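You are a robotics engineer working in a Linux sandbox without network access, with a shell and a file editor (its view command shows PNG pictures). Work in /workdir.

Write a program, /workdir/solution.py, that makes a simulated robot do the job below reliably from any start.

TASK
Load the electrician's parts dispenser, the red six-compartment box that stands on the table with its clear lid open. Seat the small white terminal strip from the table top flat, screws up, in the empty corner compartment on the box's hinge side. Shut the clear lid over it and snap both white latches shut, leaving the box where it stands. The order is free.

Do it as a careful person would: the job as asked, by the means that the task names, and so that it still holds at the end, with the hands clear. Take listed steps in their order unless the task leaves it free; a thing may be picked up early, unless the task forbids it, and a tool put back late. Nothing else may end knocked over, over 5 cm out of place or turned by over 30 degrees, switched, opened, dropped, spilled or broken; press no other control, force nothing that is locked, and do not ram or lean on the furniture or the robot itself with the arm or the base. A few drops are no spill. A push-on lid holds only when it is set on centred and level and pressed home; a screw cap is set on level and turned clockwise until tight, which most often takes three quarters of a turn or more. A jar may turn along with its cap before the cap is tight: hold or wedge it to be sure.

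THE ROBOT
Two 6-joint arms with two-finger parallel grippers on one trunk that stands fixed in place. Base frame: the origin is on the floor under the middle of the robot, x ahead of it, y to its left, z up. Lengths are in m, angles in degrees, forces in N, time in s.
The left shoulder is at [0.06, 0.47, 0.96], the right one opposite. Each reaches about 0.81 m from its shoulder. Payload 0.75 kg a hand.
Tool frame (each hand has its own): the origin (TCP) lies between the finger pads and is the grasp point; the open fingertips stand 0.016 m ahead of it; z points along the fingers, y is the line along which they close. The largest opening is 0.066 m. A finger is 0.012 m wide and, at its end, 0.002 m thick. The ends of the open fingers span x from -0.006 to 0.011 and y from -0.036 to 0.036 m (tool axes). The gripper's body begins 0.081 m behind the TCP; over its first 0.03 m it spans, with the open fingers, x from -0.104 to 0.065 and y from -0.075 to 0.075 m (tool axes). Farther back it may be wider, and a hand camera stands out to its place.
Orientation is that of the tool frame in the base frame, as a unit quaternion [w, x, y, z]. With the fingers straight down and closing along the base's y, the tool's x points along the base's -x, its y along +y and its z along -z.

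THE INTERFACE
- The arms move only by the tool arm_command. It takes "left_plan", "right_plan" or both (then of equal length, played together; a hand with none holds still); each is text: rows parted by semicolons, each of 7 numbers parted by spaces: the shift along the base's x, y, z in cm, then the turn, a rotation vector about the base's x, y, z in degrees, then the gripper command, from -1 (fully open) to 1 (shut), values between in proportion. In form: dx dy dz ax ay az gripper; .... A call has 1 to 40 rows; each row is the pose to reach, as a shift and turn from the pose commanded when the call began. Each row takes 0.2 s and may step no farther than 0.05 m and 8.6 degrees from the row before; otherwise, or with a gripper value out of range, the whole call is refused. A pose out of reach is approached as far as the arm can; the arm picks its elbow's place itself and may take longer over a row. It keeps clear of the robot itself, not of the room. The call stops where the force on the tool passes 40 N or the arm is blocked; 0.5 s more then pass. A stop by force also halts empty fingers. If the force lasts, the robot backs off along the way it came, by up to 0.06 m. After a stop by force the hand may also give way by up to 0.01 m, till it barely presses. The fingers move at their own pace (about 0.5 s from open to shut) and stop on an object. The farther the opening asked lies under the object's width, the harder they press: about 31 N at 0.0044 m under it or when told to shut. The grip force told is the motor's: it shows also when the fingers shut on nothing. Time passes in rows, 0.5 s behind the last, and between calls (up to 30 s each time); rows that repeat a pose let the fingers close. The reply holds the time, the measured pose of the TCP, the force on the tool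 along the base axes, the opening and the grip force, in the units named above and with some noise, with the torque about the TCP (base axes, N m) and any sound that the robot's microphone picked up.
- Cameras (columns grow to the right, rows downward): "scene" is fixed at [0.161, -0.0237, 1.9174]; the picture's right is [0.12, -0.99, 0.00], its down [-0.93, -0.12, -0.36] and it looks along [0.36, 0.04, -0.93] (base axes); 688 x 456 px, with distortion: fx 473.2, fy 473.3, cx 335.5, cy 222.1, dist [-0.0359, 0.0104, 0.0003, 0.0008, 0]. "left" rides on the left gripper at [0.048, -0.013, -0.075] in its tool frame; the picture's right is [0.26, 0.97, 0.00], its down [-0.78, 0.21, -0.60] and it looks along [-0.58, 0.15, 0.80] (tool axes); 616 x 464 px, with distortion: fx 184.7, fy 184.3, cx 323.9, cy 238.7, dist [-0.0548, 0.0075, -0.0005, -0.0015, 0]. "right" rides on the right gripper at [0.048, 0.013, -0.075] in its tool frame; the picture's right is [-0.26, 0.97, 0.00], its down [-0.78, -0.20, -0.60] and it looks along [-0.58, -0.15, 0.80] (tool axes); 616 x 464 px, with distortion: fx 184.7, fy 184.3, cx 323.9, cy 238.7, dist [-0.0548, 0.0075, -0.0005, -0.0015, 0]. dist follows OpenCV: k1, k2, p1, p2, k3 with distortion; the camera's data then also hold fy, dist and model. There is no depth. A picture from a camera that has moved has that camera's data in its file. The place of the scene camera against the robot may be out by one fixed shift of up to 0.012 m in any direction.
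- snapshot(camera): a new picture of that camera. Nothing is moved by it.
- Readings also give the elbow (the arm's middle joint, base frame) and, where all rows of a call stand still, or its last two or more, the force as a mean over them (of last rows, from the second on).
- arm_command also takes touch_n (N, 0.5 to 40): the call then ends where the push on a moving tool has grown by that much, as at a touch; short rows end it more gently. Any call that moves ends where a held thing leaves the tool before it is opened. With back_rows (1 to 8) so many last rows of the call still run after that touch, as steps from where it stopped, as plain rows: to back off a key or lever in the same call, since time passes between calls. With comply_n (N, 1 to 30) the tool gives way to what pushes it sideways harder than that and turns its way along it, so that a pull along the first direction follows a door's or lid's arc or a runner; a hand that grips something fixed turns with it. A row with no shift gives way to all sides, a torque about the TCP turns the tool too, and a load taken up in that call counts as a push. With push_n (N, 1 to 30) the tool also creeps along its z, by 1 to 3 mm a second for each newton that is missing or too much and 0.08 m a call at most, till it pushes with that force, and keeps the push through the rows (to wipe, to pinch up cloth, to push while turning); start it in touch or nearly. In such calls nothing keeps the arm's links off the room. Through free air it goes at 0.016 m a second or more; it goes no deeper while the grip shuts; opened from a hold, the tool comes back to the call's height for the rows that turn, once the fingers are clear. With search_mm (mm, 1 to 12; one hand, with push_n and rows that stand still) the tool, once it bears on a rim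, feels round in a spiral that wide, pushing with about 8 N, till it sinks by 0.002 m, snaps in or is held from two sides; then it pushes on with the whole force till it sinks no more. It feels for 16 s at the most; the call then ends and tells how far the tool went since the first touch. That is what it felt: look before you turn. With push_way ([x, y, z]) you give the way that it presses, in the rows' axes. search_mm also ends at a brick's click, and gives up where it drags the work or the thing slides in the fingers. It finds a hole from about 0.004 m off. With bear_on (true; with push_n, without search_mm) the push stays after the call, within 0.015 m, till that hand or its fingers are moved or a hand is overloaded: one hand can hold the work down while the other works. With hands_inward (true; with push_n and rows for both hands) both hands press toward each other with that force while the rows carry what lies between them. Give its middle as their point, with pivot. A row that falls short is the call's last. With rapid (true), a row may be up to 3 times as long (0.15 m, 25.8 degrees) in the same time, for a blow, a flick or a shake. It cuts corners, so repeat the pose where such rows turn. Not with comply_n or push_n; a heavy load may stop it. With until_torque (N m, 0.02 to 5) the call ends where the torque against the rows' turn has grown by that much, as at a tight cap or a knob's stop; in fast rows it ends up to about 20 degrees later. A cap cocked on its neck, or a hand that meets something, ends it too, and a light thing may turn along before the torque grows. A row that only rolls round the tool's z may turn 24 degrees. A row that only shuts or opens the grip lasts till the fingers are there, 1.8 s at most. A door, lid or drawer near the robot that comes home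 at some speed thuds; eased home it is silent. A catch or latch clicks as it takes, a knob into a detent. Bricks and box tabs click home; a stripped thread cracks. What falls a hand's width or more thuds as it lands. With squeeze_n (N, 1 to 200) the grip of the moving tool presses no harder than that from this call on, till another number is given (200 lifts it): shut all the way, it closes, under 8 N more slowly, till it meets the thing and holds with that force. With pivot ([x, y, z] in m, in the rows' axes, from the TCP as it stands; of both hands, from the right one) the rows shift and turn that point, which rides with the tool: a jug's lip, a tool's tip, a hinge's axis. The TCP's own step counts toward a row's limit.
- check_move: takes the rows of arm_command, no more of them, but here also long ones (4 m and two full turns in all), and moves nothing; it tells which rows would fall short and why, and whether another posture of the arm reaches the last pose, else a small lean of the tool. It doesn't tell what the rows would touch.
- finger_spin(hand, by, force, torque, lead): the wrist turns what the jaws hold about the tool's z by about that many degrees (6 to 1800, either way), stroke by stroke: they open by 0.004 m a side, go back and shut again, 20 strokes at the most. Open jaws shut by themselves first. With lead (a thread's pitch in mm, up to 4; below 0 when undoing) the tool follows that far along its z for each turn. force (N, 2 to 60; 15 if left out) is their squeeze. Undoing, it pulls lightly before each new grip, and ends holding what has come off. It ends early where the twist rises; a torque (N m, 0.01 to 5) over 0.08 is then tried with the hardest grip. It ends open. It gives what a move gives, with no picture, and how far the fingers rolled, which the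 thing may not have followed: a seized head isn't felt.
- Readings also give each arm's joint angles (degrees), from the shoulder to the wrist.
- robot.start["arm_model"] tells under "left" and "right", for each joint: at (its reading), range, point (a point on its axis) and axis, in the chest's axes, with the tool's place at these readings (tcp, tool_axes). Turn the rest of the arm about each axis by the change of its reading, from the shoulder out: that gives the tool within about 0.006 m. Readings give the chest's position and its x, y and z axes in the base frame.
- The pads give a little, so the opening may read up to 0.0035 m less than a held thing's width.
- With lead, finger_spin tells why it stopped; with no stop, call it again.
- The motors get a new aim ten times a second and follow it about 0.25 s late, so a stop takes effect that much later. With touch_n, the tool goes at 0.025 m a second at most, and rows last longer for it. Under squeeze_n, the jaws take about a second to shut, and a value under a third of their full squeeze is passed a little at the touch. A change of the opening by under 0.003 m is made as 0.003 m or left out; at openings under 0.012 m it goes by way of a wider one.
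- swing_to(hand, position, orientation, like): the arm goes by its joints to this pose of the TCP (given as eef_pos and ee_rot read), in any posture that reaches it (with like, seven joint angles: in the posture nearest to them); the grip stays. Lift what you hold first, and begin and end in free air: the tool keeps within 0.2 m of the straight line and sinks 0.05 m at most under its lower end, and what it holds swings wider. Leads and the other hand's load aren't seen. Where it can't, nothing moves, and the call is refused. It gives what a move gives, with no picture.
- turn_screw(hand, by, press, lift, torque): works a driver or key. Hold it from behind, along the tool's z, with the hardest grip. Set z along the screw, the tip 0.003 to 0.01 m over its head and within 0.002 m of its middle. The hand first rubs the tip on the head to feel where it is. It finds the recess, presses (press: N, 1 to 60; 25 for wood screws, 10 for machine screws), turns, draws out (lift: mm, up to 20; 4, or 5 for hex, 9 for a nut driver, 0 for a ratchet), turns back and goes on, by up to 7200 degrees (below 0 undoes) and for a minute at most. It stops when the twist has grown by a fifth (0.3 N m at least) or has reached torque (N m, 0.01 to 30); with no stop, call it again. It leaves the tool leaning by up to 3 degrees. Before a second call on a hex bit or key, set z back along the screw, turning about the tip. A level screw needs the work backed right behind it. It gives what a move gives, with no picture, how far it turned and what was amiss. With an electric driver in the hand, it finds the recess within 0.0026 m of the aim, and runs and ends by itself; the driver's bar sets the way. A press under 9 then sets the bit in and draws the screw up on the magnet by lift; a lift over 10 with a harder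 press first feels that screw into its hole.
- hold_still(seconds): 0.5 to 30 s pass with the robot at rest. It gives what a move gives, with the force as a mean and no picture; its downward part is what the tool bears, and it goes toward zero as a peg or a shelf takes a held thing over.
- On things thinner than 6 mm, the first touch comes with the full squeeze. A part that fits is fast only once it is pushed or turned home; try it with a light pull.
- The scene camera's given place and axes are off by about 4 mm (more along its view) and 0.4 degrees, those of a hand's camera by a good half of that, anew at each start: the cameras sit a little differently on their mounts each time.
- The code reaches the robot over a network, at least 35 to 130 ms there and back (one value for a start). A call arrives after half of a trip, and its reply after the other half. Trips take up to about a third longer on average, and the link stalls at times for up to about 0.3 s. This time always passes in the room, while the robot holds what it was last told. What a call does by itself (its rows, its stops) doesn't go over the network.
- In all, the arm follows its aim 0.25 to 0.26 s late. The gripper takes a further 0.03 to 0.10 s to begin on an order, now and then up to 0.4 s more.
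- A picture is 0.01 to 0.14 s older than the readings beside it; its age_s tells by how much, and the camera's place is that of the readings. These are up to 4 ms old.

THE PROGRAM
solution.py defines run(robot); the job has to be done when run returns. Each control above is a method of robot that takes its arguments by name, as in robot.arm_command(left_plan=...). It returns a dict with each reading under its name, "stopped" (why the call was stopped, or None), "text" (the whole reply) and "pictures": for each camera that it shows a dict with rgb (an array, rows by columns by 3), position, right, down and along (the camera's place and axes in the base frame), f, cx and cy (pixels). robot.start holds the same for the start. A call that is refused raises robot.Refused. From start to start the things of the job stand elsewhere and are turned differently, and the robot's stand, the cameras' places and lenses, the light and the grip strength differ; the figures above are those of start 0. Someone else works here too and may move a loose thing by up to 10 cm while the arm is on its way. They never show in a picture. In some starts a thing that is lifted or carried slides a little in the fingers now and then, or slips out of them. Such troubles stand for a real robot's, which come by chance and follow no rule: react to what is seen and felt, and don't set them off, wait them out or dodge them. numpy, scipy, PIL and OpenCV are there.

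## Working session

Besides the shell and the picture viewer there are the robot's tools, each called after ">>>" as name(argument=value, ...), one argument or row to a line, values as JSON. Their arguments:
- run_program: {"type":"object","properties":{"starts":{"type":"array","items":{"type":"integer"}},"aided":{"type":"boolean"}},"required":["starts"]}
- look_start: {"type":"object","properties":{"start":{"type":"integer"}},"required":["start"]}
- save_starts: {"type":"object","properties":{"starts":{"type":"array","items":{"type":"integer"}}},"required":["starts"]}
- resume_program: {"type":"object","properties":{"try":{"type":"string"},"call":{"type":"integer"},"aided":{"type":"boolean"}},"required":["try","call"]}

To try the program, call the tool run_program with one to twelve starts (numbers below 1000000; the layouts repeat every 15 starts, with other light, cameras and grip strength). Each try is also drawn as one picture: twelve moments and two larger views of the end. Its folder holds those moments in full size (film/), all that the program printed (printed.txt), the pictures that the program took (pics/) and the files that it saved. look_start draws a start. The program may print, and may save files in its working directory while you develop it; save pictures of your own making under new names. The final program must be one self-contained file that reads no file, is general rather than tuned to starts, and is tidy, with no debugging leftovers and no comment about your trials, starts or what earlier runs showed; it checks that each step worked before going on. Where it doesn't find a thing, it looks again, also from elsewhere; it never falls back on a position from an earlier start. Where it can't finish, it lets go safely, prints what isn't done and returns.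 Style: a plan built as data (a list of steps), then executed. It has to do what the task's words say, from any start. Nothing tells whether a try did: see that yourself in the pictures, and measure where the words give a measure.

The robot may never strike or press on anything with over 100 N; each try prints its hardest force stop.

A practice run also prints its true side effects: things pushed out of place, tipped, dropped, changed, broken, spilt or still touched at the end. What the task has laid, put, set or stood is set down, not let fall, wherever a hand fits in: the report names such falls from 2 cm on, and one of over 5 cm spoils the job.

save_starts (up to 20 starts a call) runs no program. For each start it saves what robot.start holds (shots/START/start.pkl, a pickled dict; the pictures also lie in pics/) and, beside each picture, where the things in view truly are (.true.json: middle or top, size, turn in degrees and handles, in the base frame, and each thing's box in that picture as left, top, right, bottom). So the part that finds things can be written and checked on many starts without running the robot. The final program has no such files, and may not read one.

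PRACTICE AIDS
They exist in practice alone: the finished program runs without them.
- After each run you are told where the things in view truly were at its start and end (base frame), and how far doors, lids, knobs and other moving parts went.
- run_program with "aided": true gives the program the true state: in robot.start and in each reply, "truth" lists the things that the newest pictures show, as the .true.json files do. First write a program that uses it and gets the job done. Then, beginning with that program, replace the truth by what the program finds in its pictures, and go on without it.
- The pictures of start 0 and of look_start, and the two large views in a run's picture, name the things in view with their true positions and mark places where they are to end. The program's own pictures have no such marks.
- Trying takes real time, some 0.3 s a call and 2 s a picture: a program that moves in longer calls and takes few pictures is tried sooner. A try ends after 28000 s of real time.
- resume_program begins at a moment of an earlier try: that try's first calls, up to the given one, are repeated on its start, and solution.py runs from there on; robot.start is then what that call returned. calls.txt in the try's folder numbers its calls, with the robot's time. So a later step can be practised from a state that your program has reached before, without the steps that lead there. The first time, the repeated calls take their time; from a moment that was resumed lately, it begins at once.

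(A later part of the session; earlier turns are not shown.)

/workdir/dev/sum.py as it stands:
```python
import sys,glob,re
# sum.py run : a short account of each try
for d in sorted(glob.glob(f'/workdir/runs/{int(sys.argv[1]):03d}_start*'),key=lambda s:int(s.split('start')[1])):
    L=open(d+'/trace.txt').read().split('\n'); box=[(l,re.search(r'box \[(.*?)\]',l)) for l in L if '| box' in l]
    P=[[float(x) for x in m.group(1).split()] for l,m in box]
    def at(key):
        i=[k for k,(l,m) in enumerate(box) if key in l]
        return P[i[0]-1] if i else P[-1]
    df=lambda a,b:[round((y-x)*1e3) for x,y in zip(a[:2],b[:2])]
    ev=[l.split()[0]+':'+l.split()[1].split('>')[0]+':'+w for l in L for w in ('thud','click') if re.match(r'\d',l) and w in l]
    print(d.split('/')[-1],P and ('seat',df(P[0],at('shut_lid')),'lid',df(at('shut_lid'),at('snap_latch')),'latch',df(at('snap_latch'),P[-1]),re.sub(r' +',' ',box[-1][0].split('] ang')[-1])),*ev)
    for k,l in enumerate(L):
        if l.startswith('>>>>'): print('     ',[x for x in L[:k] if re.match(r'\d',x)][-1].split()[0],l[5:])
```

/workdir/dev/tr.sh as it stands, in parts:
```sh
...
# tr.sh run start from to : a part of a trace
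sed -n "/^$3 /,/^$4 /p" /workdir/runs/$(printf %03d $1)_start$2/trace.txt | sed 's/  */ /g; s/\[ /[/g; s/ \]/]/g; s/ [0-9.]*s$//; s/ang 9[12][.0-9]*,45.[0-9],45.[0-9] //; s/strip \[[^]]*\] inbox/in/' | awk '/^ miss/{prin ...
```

>>> run_program(
  starts=[13,14,100,101,102,103,104,105,106,107],
  aided=true,
)

```text
start 13: the program ran to its end; ended at 333 s after 239 calls; force stops 2, the hardest at 40 N; side effects: none; picture: runs/024_start13/film.png
truly, at the start (base frame, m): terminal strip middle [0.569, -0.049, 0.887], turned 56.0 degrees; empty corner of the wiring compartment box top [0.566, 0.059, 0.888], turned -90.0 degrees; wiring compartment box lid middle [0.62, 0.124, 0.995], turned to 91.9 degrees (shut 0.0, open 92.0); wiring compartment box left latch middle [0.448, 0.185, 0.928], turned to 45.5 degrees (shut 0.0, open 80.0); wiring compartment box right latch middle [0.449, 0.061, 0.928], turned to 45.3 degrees (shut 0.0, open 80.0); voltage pen switch middle [0.448, 0.322, 0.903], slid to 0.0 (shut 0.0, open 0.01); voltage pen middle [0.46, 0.281, 0.889], turned -74.0 degrees; cartridge fuse middle [0.498, 0.126, 0.899], turned -87.0 degrees; wiring compartment box middle [0.533, 0.124, 0.908], turned -90.0 degrees; wire connector middle [0.503, 0.055, 0.9], turned -97.0 degrees; cartridge fuse middle [0.567, 0.186, 0.892], turned -88.0 degrees; wire connector middle [0.567, 0.12, 0.893], turned -86.0 degrees
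truly, at the end (base frame, m): terminal strip middle [0.579, 0.048, 0.893], turned -28.0 degrees; empty corner of the wiring compartment box top [0.578, 0.05, 0.885], turned -86.0 degrees; wiring compartment box lid middle [0.539, 0.111, 0.929], turned to -0.0 degrees (shut 0.0, open 92.0); wiring compartment box left latch middle [0.461, 0.168, 0.928], turned to 0.0 degrees (shut 0.0, open 80.0); wiring compartment box right latch middle [0.469, 0.044, 0.924], turned to 0.0 degrees (shut 0.0, open 80.0); voltage pen switch middle [0.446, 0.321, 0.92], slid to 0.0 (shut 0.0, open 0.01); voltage pen middle [0.456, 0.282, 0.898], turned -75.0 degrees; cartridge fuse middle [0.504, 0.112, 0.892], turned -84.0 degrees; wiring compartment box middle [0.54, 0.112, 0.905], turned -86.0 degrees; cartridge fuse middle [0.571, 0.177, 0.895], turned -83.0 degrees; wire connector middle [0.513, 0.041, 0.891], turned -93.0 degrees; wire connector middle [0.574, 0.109, 0.893], turned -82.0 degrees
truly, parts that move: wiring compartment box lid turns from 0 (shut) to 92 (open) degrees: 91.9 at the start, -0 to 92 on the way, -0 at the end; wiring compartment box left latch turns from 0 (shut) to 80 (open) degrees: 45.5 at the start, -0 to 45.7 on the way, 0 at the end; wiring compartment box right latch turns from 0 (shut) to 80 (open) degrees: 45.3 at the start, -0 to 45.4 on the way, 0 at the end; voltage pen switch slides from 0 (shut) to 10 (open) mm: 0 at the start, 0 to 0 on the way, 0 at the end; pipe bender lever turns from 0 (shut) to 100 (open) degrees: 0 at the start, 0 to 0 on the way, 0 at the end; cross-line laser switch slides from 0 (shut) to 24 (open) mm: 0 at the start, 0 to 0 on the way, 0 at the end; socket parts drawer slides from 0 (shut) to 372 (open) mm: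 0 at the start, 0 to 0 on the way, 0 at the end; cable detector switch slides from 0 (shut) to 12 (open) mm: 0 at the start, 0 to 0 on the way, 0 at the end
Could not seat the strip: the left arm was stopped: stopped in row 2 (left hand): the force on the tool passed its limit at 40 N (the readings are from after the stop); the commanded pose is now the measured one.
Could not seat the strip: the left arm was stopped: stopped in row 3 (left hand): the force on the tool passed its limit at 40 N (the readings are from after the stop); the commanded pose is now the measured one.
Done: the strip is seated, the lid is shut and both latches have clicked.

start 14: the program ran to its end; ended at 239 s after 166 calls; force stops 0; side effects: none; picture: runs/024_start14/film.png
truly, at the start (base frame, m): terminal strip middle [0.556, 0.063, 0.887], turned -113.0 degrees; empty corner of the wiring compartment box top [0.566, 0.159, 0.888], turned -90.0 degrees; wiring compartment box lid middle [0.62, 0.224, 0.995], turned to 91.9 degrees (shut 0.0, open 92.0); wiring compartment box left latch middle [0.448, 0.285, 0.928], turned to 45.5 degrees (shut 0.0, open 80.0); wiring compartment box right latch middle [0.449, 0.161, 0.928], turned to 45.3 degrees (shut 0.0, open 80.0); cartridge fuse middle [0.498, 0.226, 0.899], turned -87.0 degrees; wire connector middle [0.503, 0.155, 0.9], turned -97.0 degrees; voltage pen switch middle [0.448, 0.422, 0.903], slid to 0.0 (shut 0.0, open 0.01); voltage pen middle [0.46, 0.381, 0.889], turned -74.0 degrees; wiring compartment box middle [0.533, 0.224, 0.908], turned -90.0 degrees; wire connector middle [0.567, 0.22, 0.893], turned -86.0 degrees; cartridge fuse middle [0.567, 0.286, 0.892], turned -88.0 degrees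; cabinet lift pawl middle [0.665, -0.723, 1.086], turned to 0.0 degrees (shut 0.0, open 40.0)
truly, at the end (base frame, m): terminal strip middle [0.579, 0.145, 0.893], turned -40.0 degrees; empty corner of the wiring compartment box top [0.576, 0.151, 0.886], turned -91.0 degrees; wiring compartment box lid middle [0.543, 0.215, 0.931], turned to -0.0 degrees (shut 0.0, open 92.0); wiring compartment box left latch middle [0.47, 0.278, 0.931], turned to 0.0 degrees (shut 0.0, open 80.0); wiring compartment box right latch middle [0.467, 0.155, 0.924], turned to 0.0 degrees (shut 0.0, open 80.0); cartridge fuse middle [0.51, 0.22, 0.894], turned -89.0 degrees; voltage pen switch middle [0.448, 0.423, 0.908], slid to 0.0 (shut 0.0, open 0.01); voltage pen middle [0.459, 0.382, 0.892], turned -75.0 degrees; wire connector middle [0.512, 0.147, 0.891], turned -98.0 degrees; wiring compartment box middle [0.544, 0.216, 0.907], turned -91.0 degrees; wire connector middle [0.579, 0.21, 0.895], turned -87.0 degrees; cartridge fuse middle [0.582, 0.277, 0.898], turned -89.0 degrees
truly, parts that move: wiring compartment box lid turns from 0 (shut) to 92 (open) degrees: 91.9 at the start, -0 to 92 on the way, -0 at the end; wiring compartment box left latch turns from 0 (shut) to 80 (open) degrees: 45.5 at the start, -0 to 45.7 on the way, 0 at the end; wiring compartment box right latch turns from 0 (shut) to 80 (open) degrees: 45.3 at the start, -0 to 45.4 on the way, 0 at the end; voltage pen switch slides from 0 (shut) to 10 (open) mm: 0 at the start, 0 to 0 on the way, 0 at the end; cabinet lift pawl turns from 0 (shut) to 40 (open) degrees: 0 at the start, 0 to 0 on the way, 0 at the end; cross-line laser switch slides from 0 (shut) to 24 (open) mm: 0 at the start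, 0 to 0 on the way, 0 at the end; socket parts drawer slides from 0 (shut) to 372 (open) mm: 0 at the start, 0 to 0 on the way, 0 at the end; cable detector switch slides from 0 (shut) to 12 (open) mm: 0 at the start, 0 to 0 on the way, 0 at the end
Done: the strip is seated, the lid is shut and both latches have clicked.

start 100: the program ran to its end; ended at 448 s after 300 calls; force stops 1, the hardest at 40 N; side effects: none; picture: runs/024_start100/film.png
truly, at the start (base frame, m): terminal strip middle [0.602, -0.081, 0.887], turned -162.0 degrees; empty corner of the wiring compartment box top [0.566, 0.009, 0.888], turned -90.0 degrees; wiring compartment box lid middle [0.62, 0.074, 0.995], turned to 91.9 degrees (shut 0.0, open 92.0); wiring compartment box left latch middle [0.448, 0.135, 0.928], turned to 45.5 degrees (shut 0.0, open 80.0); wiring compartment box right latch middle [0.449, 0.011, 0.928], turned to 45.3 degrees (shut 0.0, open 80.0); voltage pen switch middle [0.448, 0.272, 0.903], slid to 0.0 (shut 0.0, open 0.01); voltage pen middle [0.46, 0.231, 0.889], turned -74.0 degrees; cartridge fuse middle [0.498, 0.076, 0.899], turned -87.0 degrees; wiring compartment box middle [0.533, 0.074, 0.908], turned -90.0 degrees; wire connector middle [0.503, 0.005, 0.9], turned -97.0 degrees; cartridge fuse middle [0.567, 0.136, 0.892], turned -88.0 degrees; wire connector middle [0.567, 0.07, 0.893], turned -86.0 degrees
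truly, at the end (base frame, m): terminal strip middle [0.567, -0.005, 0.893], turned 151.0 degrees; empty corner of the wiring compartment box top [0.567, 0.002, 0.886], turned -89.0 degrees; wiring compartment box lid middle [0.531, 0.064, 0.931], turned to -0.0 degrees (shut 0.0, open 92.0); wiring compartment box left latch middle [0.456, 0.126, 0.931], turned to 0.0 degrees (shut 0.0, open 80.0); wiring compartment box right latch middle [0.458, 0.002, 0.924], turned to 0.0 degrees (shut 0.0, open 80.0); voltage pen switch middle [0.447, 0.275, 0.908], slid to 0.0 (shut 0.0, open 0.01); voltage pen middle [0.458, 0.234, 0.892], turned -75.0 degrees; cartridge fuse middle [0.498, 0.067, 0.894], turned -86.0 degrees; wiring compartment box middle [0.532, 0.066, 0.906], turned -89.0 degrees; cartridge fuse middle [0.565, 0.129, 0.898], turned -86.0 degrees; wire connector middle [0.502, -0.005, 0.891], turned -94.0 degrees; wire connector middle [0.565, 0.062, 0.895], turned -85.0 degrees
truly, parts that move: wiring compartment box lid turns from 0 (shut) to 92 (open) degrees: 91.9 at the start, -0 to 92 on the way, -0 at the end; wiring compartment box left latch turns from 0 (shut) to 80 (open) degrees: 45.5 at the start, -0 to 45.7 on the way, 0 at the end; wiring compartment box right latch turns from 0 (shut) to 80 (open) degrees: 45.3 at the start, -0 to 45.4 on the way, 0 at the end; voltage pen switch slides from 0 (shut) to 10 (open) mm: 0 at the start, 0 to 0 on the way, 0 at the end; pipe bender lever turns from 0 (shut) to 100 (open) degrees: 0 at the start, 0 to 0 on the way, 0 at the end; cross-line laser switch slides from 0 (shut) to 24 (open) mm: 0 at the start, 0 to 0 on the way, 0 at the end; socket parts drawer slides from 0 (shut) to 372 (open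) mm: 0 at the start, 0 to 0 on the way, 0 at the end; last length of the pipe in the bender turns from 0 (shut) to 30 (open) degrees: 0 at the start, 0 to 0 on the way, 0 at the end
Could not pick up the strip: the strip cannot be taken this way.
Could not seat the strip: the left arm was stopped: stopped in row 2 (left hand): the force on the tool passed its limit at 40 N (the readings are from after the stop); the commanded pose is now the measured one.
Done: the strip is seated, the lid is shut and both latches have clicked.

start 101: the program ran to its end; ended at 233 s after 164 calls; force stops 0; side effects: none; picture: runs/024_start101/film.png
truly, at the start (base frame, m): terminal strip middle [0.498, -0.091, 0.887], turned 152.0 degrees; empty corner of the wiring compartment box top [0.566, 0.059, 0.888], turned -90.0 degrees; wiring compartment box lid middle [0.62, 0.124, 0.995], turned to 91.9 degrees (shut 0.0, open 92.0); wiring compartment box left latch middle [0.448, 0.185, 0.928], turned to 45.5 degrees (shut 0.0, open 80.0); wiring compartment box right latch middle [0.449, 0.061, 0.928], turned to 45.3 degrees (shut 0.0, open 80.0); voltage pen switch middle [0.448, 0.322, 0.903], slid to 0.0 (shut 0.0, open 0.01); voltage pen middle [0.46, 0.281, 0.889], turned -74.0 degrees; cartridge fuse middle [0.498, 0.126, 0.899], turned -87.0 degrees; wiring compartment box middle [0.533, 0.124, 0.908], turned -90.0 degrees; wire connector middle [0.503, 0.055, 0.9], turned -97.0 degrees; cartridge fuse middle [0.567, 0.186, 0.892], turned -88.0 degrees; wire connector middle [0.567, 0.12, 0.893], turned -86.0 degrees
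truly, at the end (base frame, m): terminal strip middle [0.572, 0.047, 0.893], turned 151.0 degrees; empty corner of the wiring compartment box top [0.572, 0.054, 0.886], turned -88.0 degrees; wiring compartment box lid middle [0.534, 0.115, 0.931], turned to -0.0 degrees (shut 0.0, open 92.0); wiring compartment box left latch middle [0.458, 0.174, 0.931], turned to 0.0 degrees (shut 0.0, open 80.0); wiring compartment box right latch middle [0.462, 0.051, 0.924], turned to 0.0 degrees (shut 0.0, open 80.0); voltage pen switch middle [0.447, 0.325, 0.908], slid to 0.0 (shut 0.0, open 0.01); voltage pen middle [0.458, 0.284, 0.892], turned -75.0 degrees; cartridge fuse middle [0.501, 0.118, 0.894], turned -85.0 degrees; wiring compartment box middle [0.535, 0.117, 0.906], turned -88.0 degrees; wire connector middle [0.507, 0.046, 0.891], turned -95.0 degrees; cartridge fuse middle [0.569, 0.18, 0.897], turned -86.0 degrees; wire connector middle [0.57, 0.113, 0.895], turned -84.0 degrees
truly, parts that move: wiring compartment box lid turns from 0 (shut) to 92 (open) degrees: 91.9 at the start, -0 to 92 on the way, -0 at the end; wiring compartment box left latch turns from 0 (shut) to 80 (open) degrees: 45.5 at the start, -0 to 45.7 on the way, 0 at the end; wiring compartment box right latch turns from 0 (shut) to 80 (open) degrees: 45.3 at the start, -0 to 45.3 on the way, 0 at the end; voltage pen switch slides from 0 (shut) to 10 (open) mm: 0 at the start, 0 to 0 on the way, 0 at the end; pipe bender lever turns from 0 (shut) to 100 (open) degrees: 0 at the start, 0 to 0 on the way, 0 at the end; cross-line laser switch slides from 0 (shut) to 24 (open) mm: 0 at the start, 0 to 0 on the way, 0 at the end; socket parts drawer slides from 0 (shut) to 372 (open) mm: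 0 at the start, 0 to 0 on the way, 0 at the end; last length of the pipe in the bender turns from 0 (shut) to 30 (open) degrees: 0 at the start, 0 to 0 on the way, 0 at the end
Done: the strip is seated, the lid is shut and both latches have clicked.

start 102: the program ran to its end; ended at 335 s after 223 calls; force stops 0; side effects: none; picture: runs/024_start102/film.png
truly, at the start (base frame, m): terminal strip middle [0.425, 0.014, 0.887], turned 173.0 degrees; empty corner of the wiring compartment box top [0.616, 0.109, 0.888], turned -90.0 degrees; wiring compartment box lid middle [0.67, 0.174, 0.995], turned to 91.9 degrees (shut 0.0, open 92.0); wiring compartment box left latch middle [0.498, 0.235, 0.928], turned to 45.5 degrees (shut 0.0, open 80.0); wiring compartment box right latch middle [0.499, 0.111, 0.928], turned to 45.3 degrees (shut 0.0, open 80.0); voltage pen switch middle [0.498, 0.372, 0.903], slid to 0.0 (shut 0.0, open 0.01); voltage pen middle [0.51, 0.331, 0.889], turned -74.0 degrees; cartridge fuse middle [0.548, 0.176, 0.899], turned -87.0 degrees; wiring compartment box middle [0.583, 0.174, 0.908], turned -90.0 degrees; wire connector middle [0.553, 0.105, 0.9], turned -97.0 degrees; cartridge fuse middle [0.617, 0.236, 0.892], turned -88.0 degrees
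truly, at the end (base frame, m): terminal strip middle [0.625, 0.099, 0.893], turned -38.0 degrees; empty corner of the wiring compartment box top [0.623, 0.104, 0.886], turned -87.0 degrees; wiring compartment box lid middle [0.585, 0.165, 0.931], turned to -0.0 degrees (shut 0.0, open 92.0); wiring compartment box left latch middle [0.508, 0.224, 0.931], turned to 0.0 degrees (shut 0.0, open 80.0); wiring compartment box right latch middle [0.514, 0.1, 0.924], turned to 0.0 degrees (shut 0.0, open 80.0); voltage pen switch middle [0.497, 0.375, 0.908], slid to 0.0 (shut 0.0, open 0.01); voltage pen middle [0.508, 0.334, 0.892], turned -75.0 degrees; cartridge fuse middle [0.552, 0.167, 0.894], turned -85.0 degrees; wiring compartment box middle [0.586, 0.166, 0.906], turned -87.0 degrees; cartridge fuse middle [0.619, 0.23, 0.897], turned -87.0 degrees; wire connector middle [0.56, 0.095, 0.891], turned -95.0 degrees
truly, parts that move: wiring compartment box lid turns from 0 (shut) to 92 (open) degrees: 91.9 at the start, -0 to 92 on the way, -0 at the end; wiring compartment box left latch turns from 0 (shut) to 80 (open) degrees: 45.5 at the start, -0 to 45.7 on the way, 0 at the end; wiring compartment box right latch turns from 0 (shut) to 80 (open) degrees: 45.3 at the start, -0 to 45.4 on the way, 0 at the end; voltage pen switch slides from 0 (shut) to 10 (open) mm: 0 at the start, 0 to 0 on the way, 0 at the end; cross-line laser switch slides from 0 (shut) to 24 (open) mm: 0 at the start, 0 to 0 on the way, 0 at the end; socket parts drawer slides from 0 (shut) to 372 (open) mm: 0 at the start, 0 to 0 on the way, 0 at the end; pipe bender lever turns from 0 (shut) to 100 (open) degrees: 0 at the start, 0 to 0 on the way, 0 at the end; last length of the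 pipe in the bender turns from 0 (shut) to 30 (open) degrees: 0 at the start, 0 to 0 on the way, 0 at the end
Could not lay the strip ready: the strip is not where it was.
Could not lay the strip ready: the strip is not where it was.
Done: the strip is seated, the lid is shut and both latches have clicked.

start 103: the program ran to its end; ended at 231 s after 163 calls; force stops 0; side effects: none; picture: runs/024_start103/film.png
truly, at the start (base frame, m): terminal strip middle [0.569, -0.049, 0.887], turned 56.0 degrees; empty corner of the wiring compartment box top [0.566, 0.059, 0.888], turned -90.0 degrees; wiring compartment box lid middle [0.62, 0.124, 0.995], turned to 91.9 degrees (shut 0.0, open 92.0); wiring compartment box left latch middle [0.448, 0.185, 0.928], turned to 45.5 degrees (shut 0.0, open 80.0); wiring compartment box right latch middle [0.449, 0.061, 0.928], turned to 45.3 degrees (shut 0.0, open 80.0); cartridge fuse middle [0.498, 0.126, 0.899], turned -87.0 degrees; wire connector middle [0.503, 0.055, 0.9], turned -97.0 degrees; voltage pen switch middle [0.448, 0.322, 0.903], slid to 0.0 (shut 0.0, open 0.01); voltage pen middle [0.46, 0.281, 0.889], turned -74.0 degrees; wiring compartment box middle [0.533, 0.124, 0.908], turned -90.0 degrees; wire connector middle [0.567, 0.12, 0.893], turned -86.0 degrees; cartridge fuse middle [0.567, 0.186, 0.892], turned -88.0 degrees
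truly, at the end (base frame, m): terminal strip middle [0.572, 0.044, 0.893], turned -31.0 degrees; empty corner of the wiring compartment box top [0.571, 0.052, 0.886], turned -89.0 degrees; wiring compartment box lid middle [0.534, 0.114, 0.931], turned to -0.0 degrees (shut 0.0, open 92.0); wiring compartment box left latch middle [0.459, 0.174, 0.931], turned to 0.0 degrees (shut 0.0, open 80.0); wiring compartment box right latch middle [0.462, 0.05, 0.924], turned to 0.0 degrees (shut 0.0, open 80.0); cartridge fuse middle [0.5, 0.117, 0.894], turned -85.0 degrees; voltage pen switch middle [0.445, 0.325, 0.908], slid to 0.0 (shut 0.0, open 0.01); voltage pen middle [0.457, 0.284, 0.892], turned -74.0 degrees; wire connector middle [0.505, 0.045, 0.891], turned -96.0 degrees; wiring compartment box middle [0.535, 0.115, 0.906], turned -89.0 degrees; cartridge fuse middle [0.568, 0.178, 0.897], turned -86.0 degrees; wire connector middle [0.57, 0.111, 0.895], turned -85.0 degrees
truly, parts that move: wiring compartment box lid turns from 0 (shut) to 92 (open) degrees: 91.9 at the start, -0 to 92 on the way, -0 at the end; wiring compartment box left latch turns from 0 (shut) to 80 (open) degrees: 45.5 at the start, -0 to 45.7 on the way, 0 at the end; wiring compartment box right latch turns from 0 (shut) to 80 (open) degrees: 45.3 at the start, -0 to 45.3 on the way, 0 at the end; voltage pen switch slides from 0 (shut) to 10 (open) mm: 0 at the start, 0 to 0 on the way, 0 at the end; pipe bender lever turns from 0 (shut) to 100 (open) degrees: 0 at the start, 0 to 0 on the way, 0 at the end; socket parts drawer slides from 0 (shut) to 372 (open) mm: 0 at the start, 0 to 0 on the way, 0 at the end; cross-line laser switch slides from 0 (shut) to 24 (open) mm: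 0 at the start, 0 to 0 on the way, 0 at the end; cable detector switch slides from 0 (shut) to 12 (open) mm: 0 at the start, 0 to 0 on the way, 0 at the end
Done: the strip is seated, the lid is shut and both latches have clicked.

start 104: the program ran to its end; ended at 282 s after 186 calls; force stops 0; side effects: none; picture: runs/024_start104/film.png
truly, at the start (base frame, m): terminal strip middle [0.556, 0.063, 0.887], turned -113.0 degrees; empty corner of the wiring compartment box top [0.566, 0.159, 0.888], turned -90.0 degrees; wiring compartment box lid middle [0.62, 0.224, 0.995], turned to 91.9 degrees (shut 0.0, open 92.0); wiring compartment box left latch middle [0.448, 0.285, 0.928], turned to 45.5 degrees (shut 0.0, open 80.0); wiring compartment box right latch middle [0.449, 0.161, 0.928], turned to 45.3 degrees (shut 0.0, open 80.0); voltage pen switch middle [0.448, 0.422, 0.903], slid to 0.0 (shut 0.0, open 0.01); voltage pen middle [0.46, 0.381, 0.889], turned -74.0 degrees; cartridge fuse middle [0.498, 0.226, 0.899], turned -87.0 degrees; wiring compartment box middle [0.533, 0.224, 0.908], turned -90.0 degrees; wire connector middle [0.503, 0.155, 0.9], turned -97.0 degrees; cartridge fuse middle [0.567, 0.286, 0.892], turned -88.0 degrees; wire connector middle [0.567, 0.22, 0.893], turned -86.0 degrees; cabinet lift pawl middle [0.665, -0.723, 1.086], turned to 0.0 degrees (shut 0.0, open 40.0)
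truly, at the end (base frame, m): terminal strip middle [0.585, 0.141, 0.891], turned -36.0 degrees; empty corner of the wiring compartment box top [0.584, 0.147, 0.884], turned -87.0 degrees; wiring compartment box lid middle [0.546, 0.211, 0.925], turned to -0.0 degrees (shut 0.0, open 92.0); wiring compartment box left latch middle [0.469, 0.269, 0.922], turned to 0.0 degrees (shut 0.0, open 80.0); wiring compartment box right latch middle [0.475, 0.145, 0.922], turned to 0.0 degrees (shut 0.0, open 80.0); voltage pen switch middle [0.446, 0.425, 0.903], slid to 0.0 (shut 0.0, open 0.01); voltage pen middle [0.459, 0.384, 0.889], turned -73.0 degrees; cartridge fuse middle [0.512, 0.211, 0.889], turned -86.0 degrees; wiring compartment box middle [0.547, 0.211, 0.901], turned -87.0 degrees; wire connector middle [0.523, 0.141, 0.89], turned -94.0 degrees; cartridge fuse middle [0.583, 0.274, 0.889], turned -85.0 degrees
truly, parts that move: wiring compartment box lid turns from 0 (shut) to 92 (open) degrees: 91.9 at the start, -0 to 92 on the way, -0 at the end; wiring compartment box left latch turns from 0 (shut) to 80 (open) degrees: 45.5 at the start, -0 to 45.7 on the way, 0 at the end; wiring compartment box right latch turns from 0 (shut) to 80 (open) degrees: 45.3 at the start, -0 to 45.4 on the way, 0 at the end; voltage pen switch slides from 0 (shut) to 10 (open) mm: 0 at the start, 0 to 0 on the way, 0 at the end; cabinet lift pawl turns from 0 (shut) to 40 (open) degrees: 0 at the start, 0 to 0 on the way, 0 at the end; cross-line laser switch slides from 0 (shut) to 24 (open) mm: 0 at the start, 0 to 0 on the way, 0 at the end; socket parts drawer slides from 0 (shut) to 372 (open) mm: 0 at the start, 0 to 0 on the way, 0 at the end; cable detector switch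 slides from 0 (shut) to 12 (open) mm: 0 at the start, 0 to 0 on the way, 0 at the end
Could not lay the strip ready: the strip has moved.
Done: the strip is seated, the lid is shut and both latches have clicked.

start 105: the program ran to its end; ended at 235 s after 162 calls; force stops 0; side effects: none; picture: runs/024_start105/film.png
truly, at the start (base frame, m): terminal strip middle [0.432, -0.13, 0.887], turned -64.0 degrees; empty corner of the wiring compartment box top [0.616, 0.059, 0.888], turned -90.0 degrees; wiring compartment box lid middle [0.67, 0.124, 0.995], turned to 91.9 degrees (shut 0.0, open 92.0); wiring compartment box left latch middle [0.498, 0.185, 0.928], turned to 45.5 degrees (shut 0.0, open 80.0); wiring compartment box right latch middle [0.499, 0.061, 0.928], turned to 45.3 degrees (shut 0.0, open 80.0); voltage pen switch middle [0.498, 0.322, 0.903], slid to 0.0 (shut 0.0, open 0.01); voltage pen middle [0.51, 0.281, 0.889], turned -74.0 degrees; cartridge fuse middle [0.548, 0.126, 0.899], turned -87.0 degrees; wire connector middle [0.553, 0.055, 0.9], turned -97.0 degrees; wiring compartment box middle [0.583, 0.124, 0.908], turned -90.0 degrees; cartridge fuse middle [0.617, 0.186, 0.892], turned -88.0 degrees
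truly, at the end (base frame, m): terminal strip middle [0.621, 0.052, 0.893], turned -38.0 degrees; empty corner of the wiring compartment box top [0.622, 0.059, 0.886], turned -91.0 degrees; wiring compartment box lid middle [0.587, 0.122, 0.931], turned to -0.0 degrees (shut 0.0, open 92.0); wiring compartment box left latch middle [0.514, 0.184, 0.932], turned to 0.0 degrees (shut 0.0, open 80.0); wiring compartment box right latch middle [0.512, 0.061, 0.924], turned to 0.0 degrees (shut 0.0, open 80.0); voltage pen switch middle [0.495, 0.326, 0.908], slid to 0.0 (shut 0.0, open 0.01); voltage pen middle [0.507, 0.286, 0.892], turned -74.0 degrees; cartridge fuse middle [0.555, 0.125, 0.894], turned -87.0 degrees; wiring compartment box middle [0.589, 0.123, 0.907], turned -91.0 degrees; wire connector middle [0.564, 0.05, 0.891], turned -93.0 degrees; cartridge fuse middle [0.622, 0.189, 0.898], turned -86.0 degrees
truly, parts that move: wiring compartment box lid turns from 0 (shut) to 92 (open) degrees: 91.9 at the start, -0 to 92 on the way, -0 at the end; wiring compartment box left latch turns from 0 (shut) to 80 (open) degrees: 45.5 at the start, -0 to 45.8 on the way, 0 at the end; wiring compartment box right latch turns from 0 (shut) to 80 (open) degrees: 45.3 at the start, -0 to 45.3 on the way, 0 at the end; voltage pen switch slides from 0 (shut) to 10 (open) mm: 0 at the start, 0 to 0 on the way, 0 at the end; cross-line laser switch slides from 0 (shut) to 24 (open) mm: 0 at the start, 0 to 0 on the way, 0 at the end; socket parts drawer slides from 0 (shut) to 372 (open) mm: 0 at the start, 0 to 0 on the way, 0 at the end; pipe bender lever turns from 0 (shut) to 100 (open) degrees: 0 at the start, 0 to 0 on the way, 0 at the end; last length of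 the pipe in the bender turns from 0 (shut) to 30 (open) degrees: 0 at the start, 0 to 0 on the way, 0 at the end
Done: the strip is seated, the lid is shut and both latches have clicked.

start 106: the program ran to its end; ended at 218 s after 161 calls; force stops 0; side effects: none; picture: runs/024_start106/film.png
truly, at the start (base frame, m): terminal strip middle [0.451, -0.051, 0.887], turned -106.0 degrees; empty corner of the wiring compartment box top [0.616, 0.109, 0.888], turned -90.0 degrees; wiring compartment box lid middle [0.67, 0.174, 0.995], turned to 91.9 degrees (shut 0.0, open 92.0); wiring compartment box left latch middle [0.498, 0.235, 0.928], turned to 45.5 degrees (shut 0.0, open 80.0); wiring compartment box right latch middle [0.499, 0.111, 0.928], turned to 45.3 degrees (shut 0.0, open 80.0); cartridge fuse middle [0.548, 0.176, 0.899], turned -87.0 degrees; voltage pen switch middle [0.498, 0.372, 0.903], slid to 0.0 (shut 0.0, open 0.01); voltage pen middle [0.51, 0.331, 0.889], turned -74.0 degrees; wire connector middle [0.553, 0.105, 0.9], turned -97.0 degrees; wiring compartment box middle [0.583, 0.174, 0.908], turned -90.0 degrees; wire connector middle [0.617, 0.17, 0.893], turned -86.0 degrees; cartridge fuse middle [0.617, 0.236, 0.892], turned -88.0 degrees
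truly, at the end (base frame, m): terminal strip middle [0.625, 0.095, 0.893], turned -40.0 degrees; empty corner of the wiring compartment box top [0.622, 0.1, 0.886], turned -88.0 degrees; wiring compartment box lid middle [0.585, 0.162, 0.931], turned to -0.0 degrees (shut 0.0, open 92.0); wiring compartment box left latch middle [0.509, 0.222, 0.931], turned to 0.0 degrees (shut 0.0, open 80.0); wiring compartment box right latch middle [0.512, 0.098, 0.924], turned to 0.0 degrees (shut 0.0, open 80.0); voltage pen switch middle [0.498, 0.372, 0.908], slid to 0.0 (shut 0.0, open 0.01); voltage pen middle [0.509, 0.331, 0.892], turned -74.0 degrees; cartridge fuse middle [0.552, 0.165, 0.894], turned -87.0 degrees; wire connector middle [0.559, 0.093, 0.891], turned -94.0 degrees; wiring compartment box middle [0.586, 0.163, 0.906], turned -88.0 degrees
truly, parts that move: wiring compartment box lid turns from 0 (shut) to 92 (open) degrees: 91.9 at the start, -0 to 92 on the way, -0 at the end; wiring compartment box left latch turns from 0 (shut) to 80 (open) degrees: 45.5 at the start, -0 to 45.7 on the way, 0 at the end; wiring compartment box right latch turns from 0 (shut) to 80 (open) degrees: 45.3 at the start, -0 to 45.4 on the way, 0 at the end; voltage pen switch slides from 0 (shut) to 10 (open) mm: 0 at the start, 0 to 0 on the way, 0 at the end; cross-line laser switch slides from 0 (shut) to 24 (open) mm: 0 at the start, 0 to 0 on the way, 0 at the end; socket parts drawer slides from 0 (shut) to 372 (open) mm: 0 at the start, 0 to 0 on the way, 0 at the end; pipe bender lever turns from 0 (shut) to 100 (open) degrees: 0 at the start, 0 to 0 on the way, 0 at the end; last length of the pipe in the bender turns from 0 (shut) to 30 (open) degrees: 0 at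 the start, 0 to 0 on the way, 0 at the end
Done: the strip is seated, the lid is shut and both latches have clicked.

start 107: the program ran to its end; ended at 289 s after 189 calls; force stops 0; side effects: none; picture: runs/024_start107/film.png
truly, at the start (base frame, m): terminal strip middle [0.457, -0.187, 0.887], turned -127.0 degrees; empty corner of the wiring compartment box top [0.566, 0.009, 0.888], turned -90.0 degrees; wiring compartment box lid middle [0.62, 0.074, 0.995], turned to 91.9 degrees (shut 0.0, open 92.0); wiring compartment box left latch middle [0.448, 0.135, 0.928], turned to 45.5 degrees (shut 0.0, open 80.0); wiring compartment box right latch middle [0.449, 0.011, 0.928], turned to 45.3 degrees (shut 0.0, open 80.0); pipe bender lever middle [0.532, 0.542, 0.945], turned to 0.0 degrees (shut 0.0, open 100.0); voltage pen switch middle [0.448, 0.272, 0.903], slid to 0.0 (shut 0.0, open 0.01); last length of the pipe in the bender middle [0.58, 0.524, 0.92], turned to 0.0 degrees (shut 0.0, open 30.0); voltage pen middle [0.46, 0.231, 0.889], turned -74.0 degrees; fourth length of the pipe in the bender middle [0.58, 0.608, 0.92], turned to 0.0 degrees (shut 0.0, open 23.0); pipe bender roller middle [0.556, 0.66, 0.92], turned to 0.0 degrees (shut 0.0, open 360.0); third length of the pipe in the bender middle [0.58, 0.631, 0.92], turned to 0.0 degrees (shut 0.0, open 23.0); second length of the pipe in the bender middle [0.58, 0.655, 0.92], turned to 0.0 degrees (shut 0.0, open 23.0); first length of the pipe in the bender middle [0.58, 0.678, 0.92], turned to 0.0 degrees (shut 0.0, open 12.0)
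truly, at the end (base frame, m): terminal strip middle [0.571, -0.003, 0.893], turned 147.0 degrees; empty corner of the wiring compartment box top [0.572, 0.005, 0.886], turned -88.0 degrees; wiring compartment box lid middle [0.535, 0.066, 0.931], turned to -0.0 degrees (shut 0.0, open 92.0); wiring compartment box left latch middle [0.459, 0.126, 0.931], turned to 0.0 degrees (shut 0.0, open 80.0); wiring compartment box right latch middle [0.463, 0.002, 0.924], turned to 0.0 degrees (shut 0.0, open 80.0); pipe bender lever middle [0.532, 0.542, 0.945], turned to 0.0 degrees (shut 0.0, open 100.0); voltage pen switch middle [0.447, 0.277, 0.908], slid to 0.0 (shut 0.0, open 0.01); last length of the pipe in the bender middle [0.58, 0.524, 0.92], turned to 0.0 degrees (shut 0.0, open 30.0); voltage pen middle [0.458, 0.236, 0.892], turned -75.0 degrees; fourth length of the pipe in the bender middle [0.58, 0.608, 0.92], turned to 0.0 degrees (shut 0.0, open 23.0); pipe bender roller middle [0.556, 0.66, 0.92], turned to 0.0 degrees (shut 0.0, open 360.0); third length of the pipe in the bender middle [0.58, 0.631, 0.92], turned to 0.0 degrees (shut 0.0, open 23.0); second length of the pipe in the bender middle [0.58, 0.655, 0.92], turned to 0.0 degrees (shut 0.0, open 23.0); first length of the pipe in the bender middle [0.58, 0.678, 0.92], turned to 0.0 degrees (shut 0.0, open 12.0)
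truly, parts that move: wiring compartment box lid turns from 0 (shut) to 92 (open) degrees: 91.9 at the start, -0 to 92 on the way, -0 at the end; wiring compartment box left latch turns from 0 (shut) to 80 (open) degrees: 45.5 at the start, -0 to 45.7 on the way, 0 at the end; wiring compartment box right latch turns from 0 (shut) to 80 (open) degrees: 45.3 at the start, -0 to 45.4 on the way, 0 at the end; pipe bender lever turns from 0 (shut) to 100 (open) degrees: 0 at the start, 0 to 0 on the way, 0 at the end; voltage pen switch slides from 0 (shut) to 10 (open) mm: 0 at the start, 0 to 0 on the way, 0 at the end; last length of the pipe in the bender turns from 0 (shut) to 30 (open) degrees: 0 at the start, 0 to 0 on the way, 0 at the end; fourth length of the pipe in the bender turns from 0 (shut) to 23 (open) degrees: 0 at the start, 0 to 0 on the way, 0 at the end; pipe bender roller turns from 0 (shut) to 360 (open) degrees: 0 at the start, 0 to 0 on the way, 0 at the end
Could not lay the strip ready: the strip has moved.
Done: the strip is seated, the lid is shut and both latches have clicked.
```

```bash
cd /workdir/dev; python3 sum.py 24 | grep -v Done | sed 's/ strip \[[^]]*\]//; s/:shut_lid//; s/:snap_latch//g' | cut -c1-170; for s in 13 100 102 104 107; do echo "== $s"; grep -B4 ">>>> Could" ../runs/024_start$s/trace.txt | sed 's/  */ /g; s/np.int64//; s/| box.*inbox/in/; s/stopped in.*measured one/STOP/' | grep -v "^--" | cut -c1-190; done
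```

```text
024_start13 ('seat', [2, 0], 'lid', [-3, -4], 'latch', [5, -8], ' -0.0,0.0,0.0 inbox [ 34. -66. -30.] y-28.0 t2') 185:thud 207:click 230:click
      77 Could not seat the strip: the left arm was stopped: stopped in row 2 (left hand): the force on the tool passed its limit at 40 N (the readings are from after the
      149 Could not seat the strip: the left arm was stopped: stopped in row 3 (left hand): the force on the tool passed its limit at 40 N (the readings are from after th
024_start14 ('seat', [-3, 3], 'lid', [-4, -2], 'latch', [16, -9], ' -0.0,0.0,0.0 inbox [ 36. -71. -30.] y-40.0 t3') 134:click 157:click
024_start100 ('seat', [-3, 6], 'lid', [-4, -3], 'latch', [4, -11], ' -0.0,0.0,0.0 inbox [ 33. -72. -30.] y151.0 t3') 246:thud 268:click 291:click
      59 Could not pick up the strip: the strip cannot be taken this way.
      113 Could not seat the strip: the left arm was stopped: stopped in row 2 (left hand): the force on the tool passed its limit at 40 N (the readings are from after th
024_start101 ('seat', [-1, 2], 'lid', [-3, -4], 'latch', [4, -5], ' -0.0,0.0,0.0 inbox [ 33. -72. -30.] y151.0 t3') 132:click 155:click
024_start102 ('seat', [0, 2], 'lid', [-4, -5], 'latch', [5, -5], ' -0.0,0.0,0.0 inbox [ 35. -69. -30.] y-38.0 t3') 170:thud 191:click 214:click
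      46 Could not lay the strip ready: the strip is not where it was.
      86 Could not lay the strip ready: the strip is not where it was.
024_start103 ('seat', [-1, 3], 'lid', [-4, -5], 'latch', [5, -7], ' -0.0,0.0,0.0 inbox [ 34. -72. -30.] y-31.0 t3') 131:click 154:click
024_start104 ('seat', [0, 3], 'lid', [-6, -6], 'latch', [18, -10], ' -0.0,0.0,0.0 inbox [ 34. -71. -31.] y-36.0 t0') 135:thud 157:click 177:click
      22 Could not lay the strip ready: the strip has moved.
024_start105 ('seat', [2, -1], 'lid', [-4, -4], 'latch', [5, 4], ' -0.0,0.0,0.0 inbox [ 33. -71. -30.] y-38.0 t3') 107:thud 128:click 153:click
024_start106 ('seat', [0, 4], 'lid', [-3, -3], 'latch', [4, -12], ' -0.0,0.0,0.0 inbox [ 36. -70. -30.] y-40.0 t3') 108:thud 129:click 152:click
024_start107 ('seat', [-2, 6], 'lid', [-6, -6], 'latch', [9, -7], ' -0.0,0.0,0.0 inbox [ 32. -72. -30.] y147.0 t3') 135:thud 157:click 180:click
      22 Could not lay the strip ready: the strip has moved.
== 13
 track_strip (([-0.,-0.,0.2,-0.1,0.3,0.1]),(12),'inbox',([35.3,-68.6,-5.2])) 0.3s
76 seat_strip>lower_into_cell>lower>follow l 112.5 [0.5766 0.0531 0.9176] w 0.0169 26.0 Fz -5.5 in [ 32. -65. -20.] y-32.0 t9
 miss [-3.7 1.4 -8. 1. 1. -0.3] q [ 39. 55. 31. -2. 69. -173.]
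77 seat_strip>lower_into_cell>lower>follow l 113.7 [0.5779 0.0515 0.9198] w 0.0169 25.6 Fz 3.0 STOP in [ 32. -68. -18.] y-31.0 t9
>>>> Could not seat the strip: the left arm was stopped: STOP.
147 seat_strip>release>follow l 209.0 [0.5832 0.0519 0.9118] w 0.0169 26.0 Fz -0.2 in [ 35. -66. -24.] y-30.0 t6
 miss [-0.8 1. -0.2 0.1 0.1 0. ] q [ 39. 54. 35. -2. 64. -172.]
148 seat_strip>release>grip l 211.4 [0.5829 0.0518 0.9115] w 0.0249 0.1 Fz 2.3 in [ 35. -66. -30.] y-31.0 t6
149 seat_strip>follow l 212.5 [0.5811 0.0536 0.9258] w 0.0249 0.1 Fz -2.4 STOP in [ 36. -65. -30.] y-31.0 t6
>>>> Could not seat the strip: the left arm was stopped: STOP.
== 100
59 pick_strip>take>follow l 101.4 [ 0.4152 -0.0863 0.917 ] w 0.04 0.0 Fz -4.0 
 miss [ 0.1 0.1 -2.2 0.1 0.3 -0.1] q [ 60. 58. 27. -10. 73. -162.]
 track_box None 0.2s
 track_strip (([-1.,-1.1,0.6,1.8,-1.6,0.1]),(12),'inbox',([-117.4,-159.2,-52.5])) 0.3s
>>>> Could not pick up the strip: the strip cannot be taken this way.
 track_strip (([0.,0.,0.,-1.1,0.9,-0.1]),(12),'inbox',([34.,-69.,-7.1])) 0.2s
112 seat_strip>lower_into_cell>follow l 175.0 [ 0.5741 -0.001 0.9418] w 0.017 24.2 Fz 0.3 in [ 33. -64. 9.] y-34.0 t7
 miss [-1.7 1.3 -5.4 0.6 0.7 -0.1] q [ 44. 56. 29. -6. 60. -171.]
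113 seat_strip>lower_into_cell>follow l 175.8 [ 0.5739 -0.0006 0.9446] w 0.017 24.0 Fz 3.0 STOP in [ 33. -64. 12.] y-34.0 t8
>>>> Could not seat the strip: the left arm was stopped: STOP.
== 102
46 lay_strip_ready>shift_strip>take>follow l 83.9 [0.4203 0.0151 0.9256] w 0.04 0.0 Fz -4.2 in [-113. -215. -54.] y172.0 t0
 miss [-0.2 0.1 0.6 0.1 0.2 -0. ] q [ 55. 42. 53. -11. 75. 52.]
 track_box None 0.5s
 track_strip None 0.2s
>>>> Could not lay the strip ready: the strip is not where it was.
86 lay_strip_ready>shift_strip>set_down>follow r 149.5 [ 0.4963 -0.0757 0.9824] w 0.0389 0.1 Fz -7.8 
 miss [-0.3 -0.2 -1.4 -0.6 -0.2 0.3] q [ 32. 42. 48. 33. 81. -72.]
 track_box None 0.9s
 track_strip None 1.9s
>>>> Could not lay the strip ready: the strip is not where it was.
== 104
22 lay_strip_ready>shift_strip>take>follow r 47.6 [0.5424 0.0199 0.9412] w 0.0399 0.0 Fz -0.3 in [ 13. -220. -40.] y-112.0 t0
 miss [ 1.3 -0.1 0.4 -0.1 -0. -0.1] q [ 40. 45. 56. 30. 37. 135.]
 track_box (([-2.8,-1.1,-1.4,0.2,-0.3,-0.1]),([244,88]),([2.2,2.4,-0.])) 0.6s
 track_strip (([-14.8,-67.,-4.,-0.1,1.5,1.2]),(12),'inbox',([11.2,-228.4,-38.2])) 0.4s
>>>> Could not lay the strip ready: the strip has moved.
== 107
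22 lay_strip_ready>shift_strip>take>follow r 44.0 [ 0.4565 -0.1837 0.9514] w 0.04 0.1 Fz 5.9 in [ -33. -230. -45.] y-128.0 t0
 miss [-1.4 -1.2 -1. -0.2 0. 0.3] q [ 34. 27. 72. 5. 80. -19.]
 track_box (([-19.6,-24.8,15.1,4.3,2.3,6.5]),([59,40]),([7.4,9.8,6.])) 0.9s
 track_strip (([50.9,29.6,0.9,-0.6,-0.8,-1.1]),(12),'inbox',([-25.4,-205.3,-47.9])) 0.6s
>>>> Could not lay the strip ready: the strip has moved.
```

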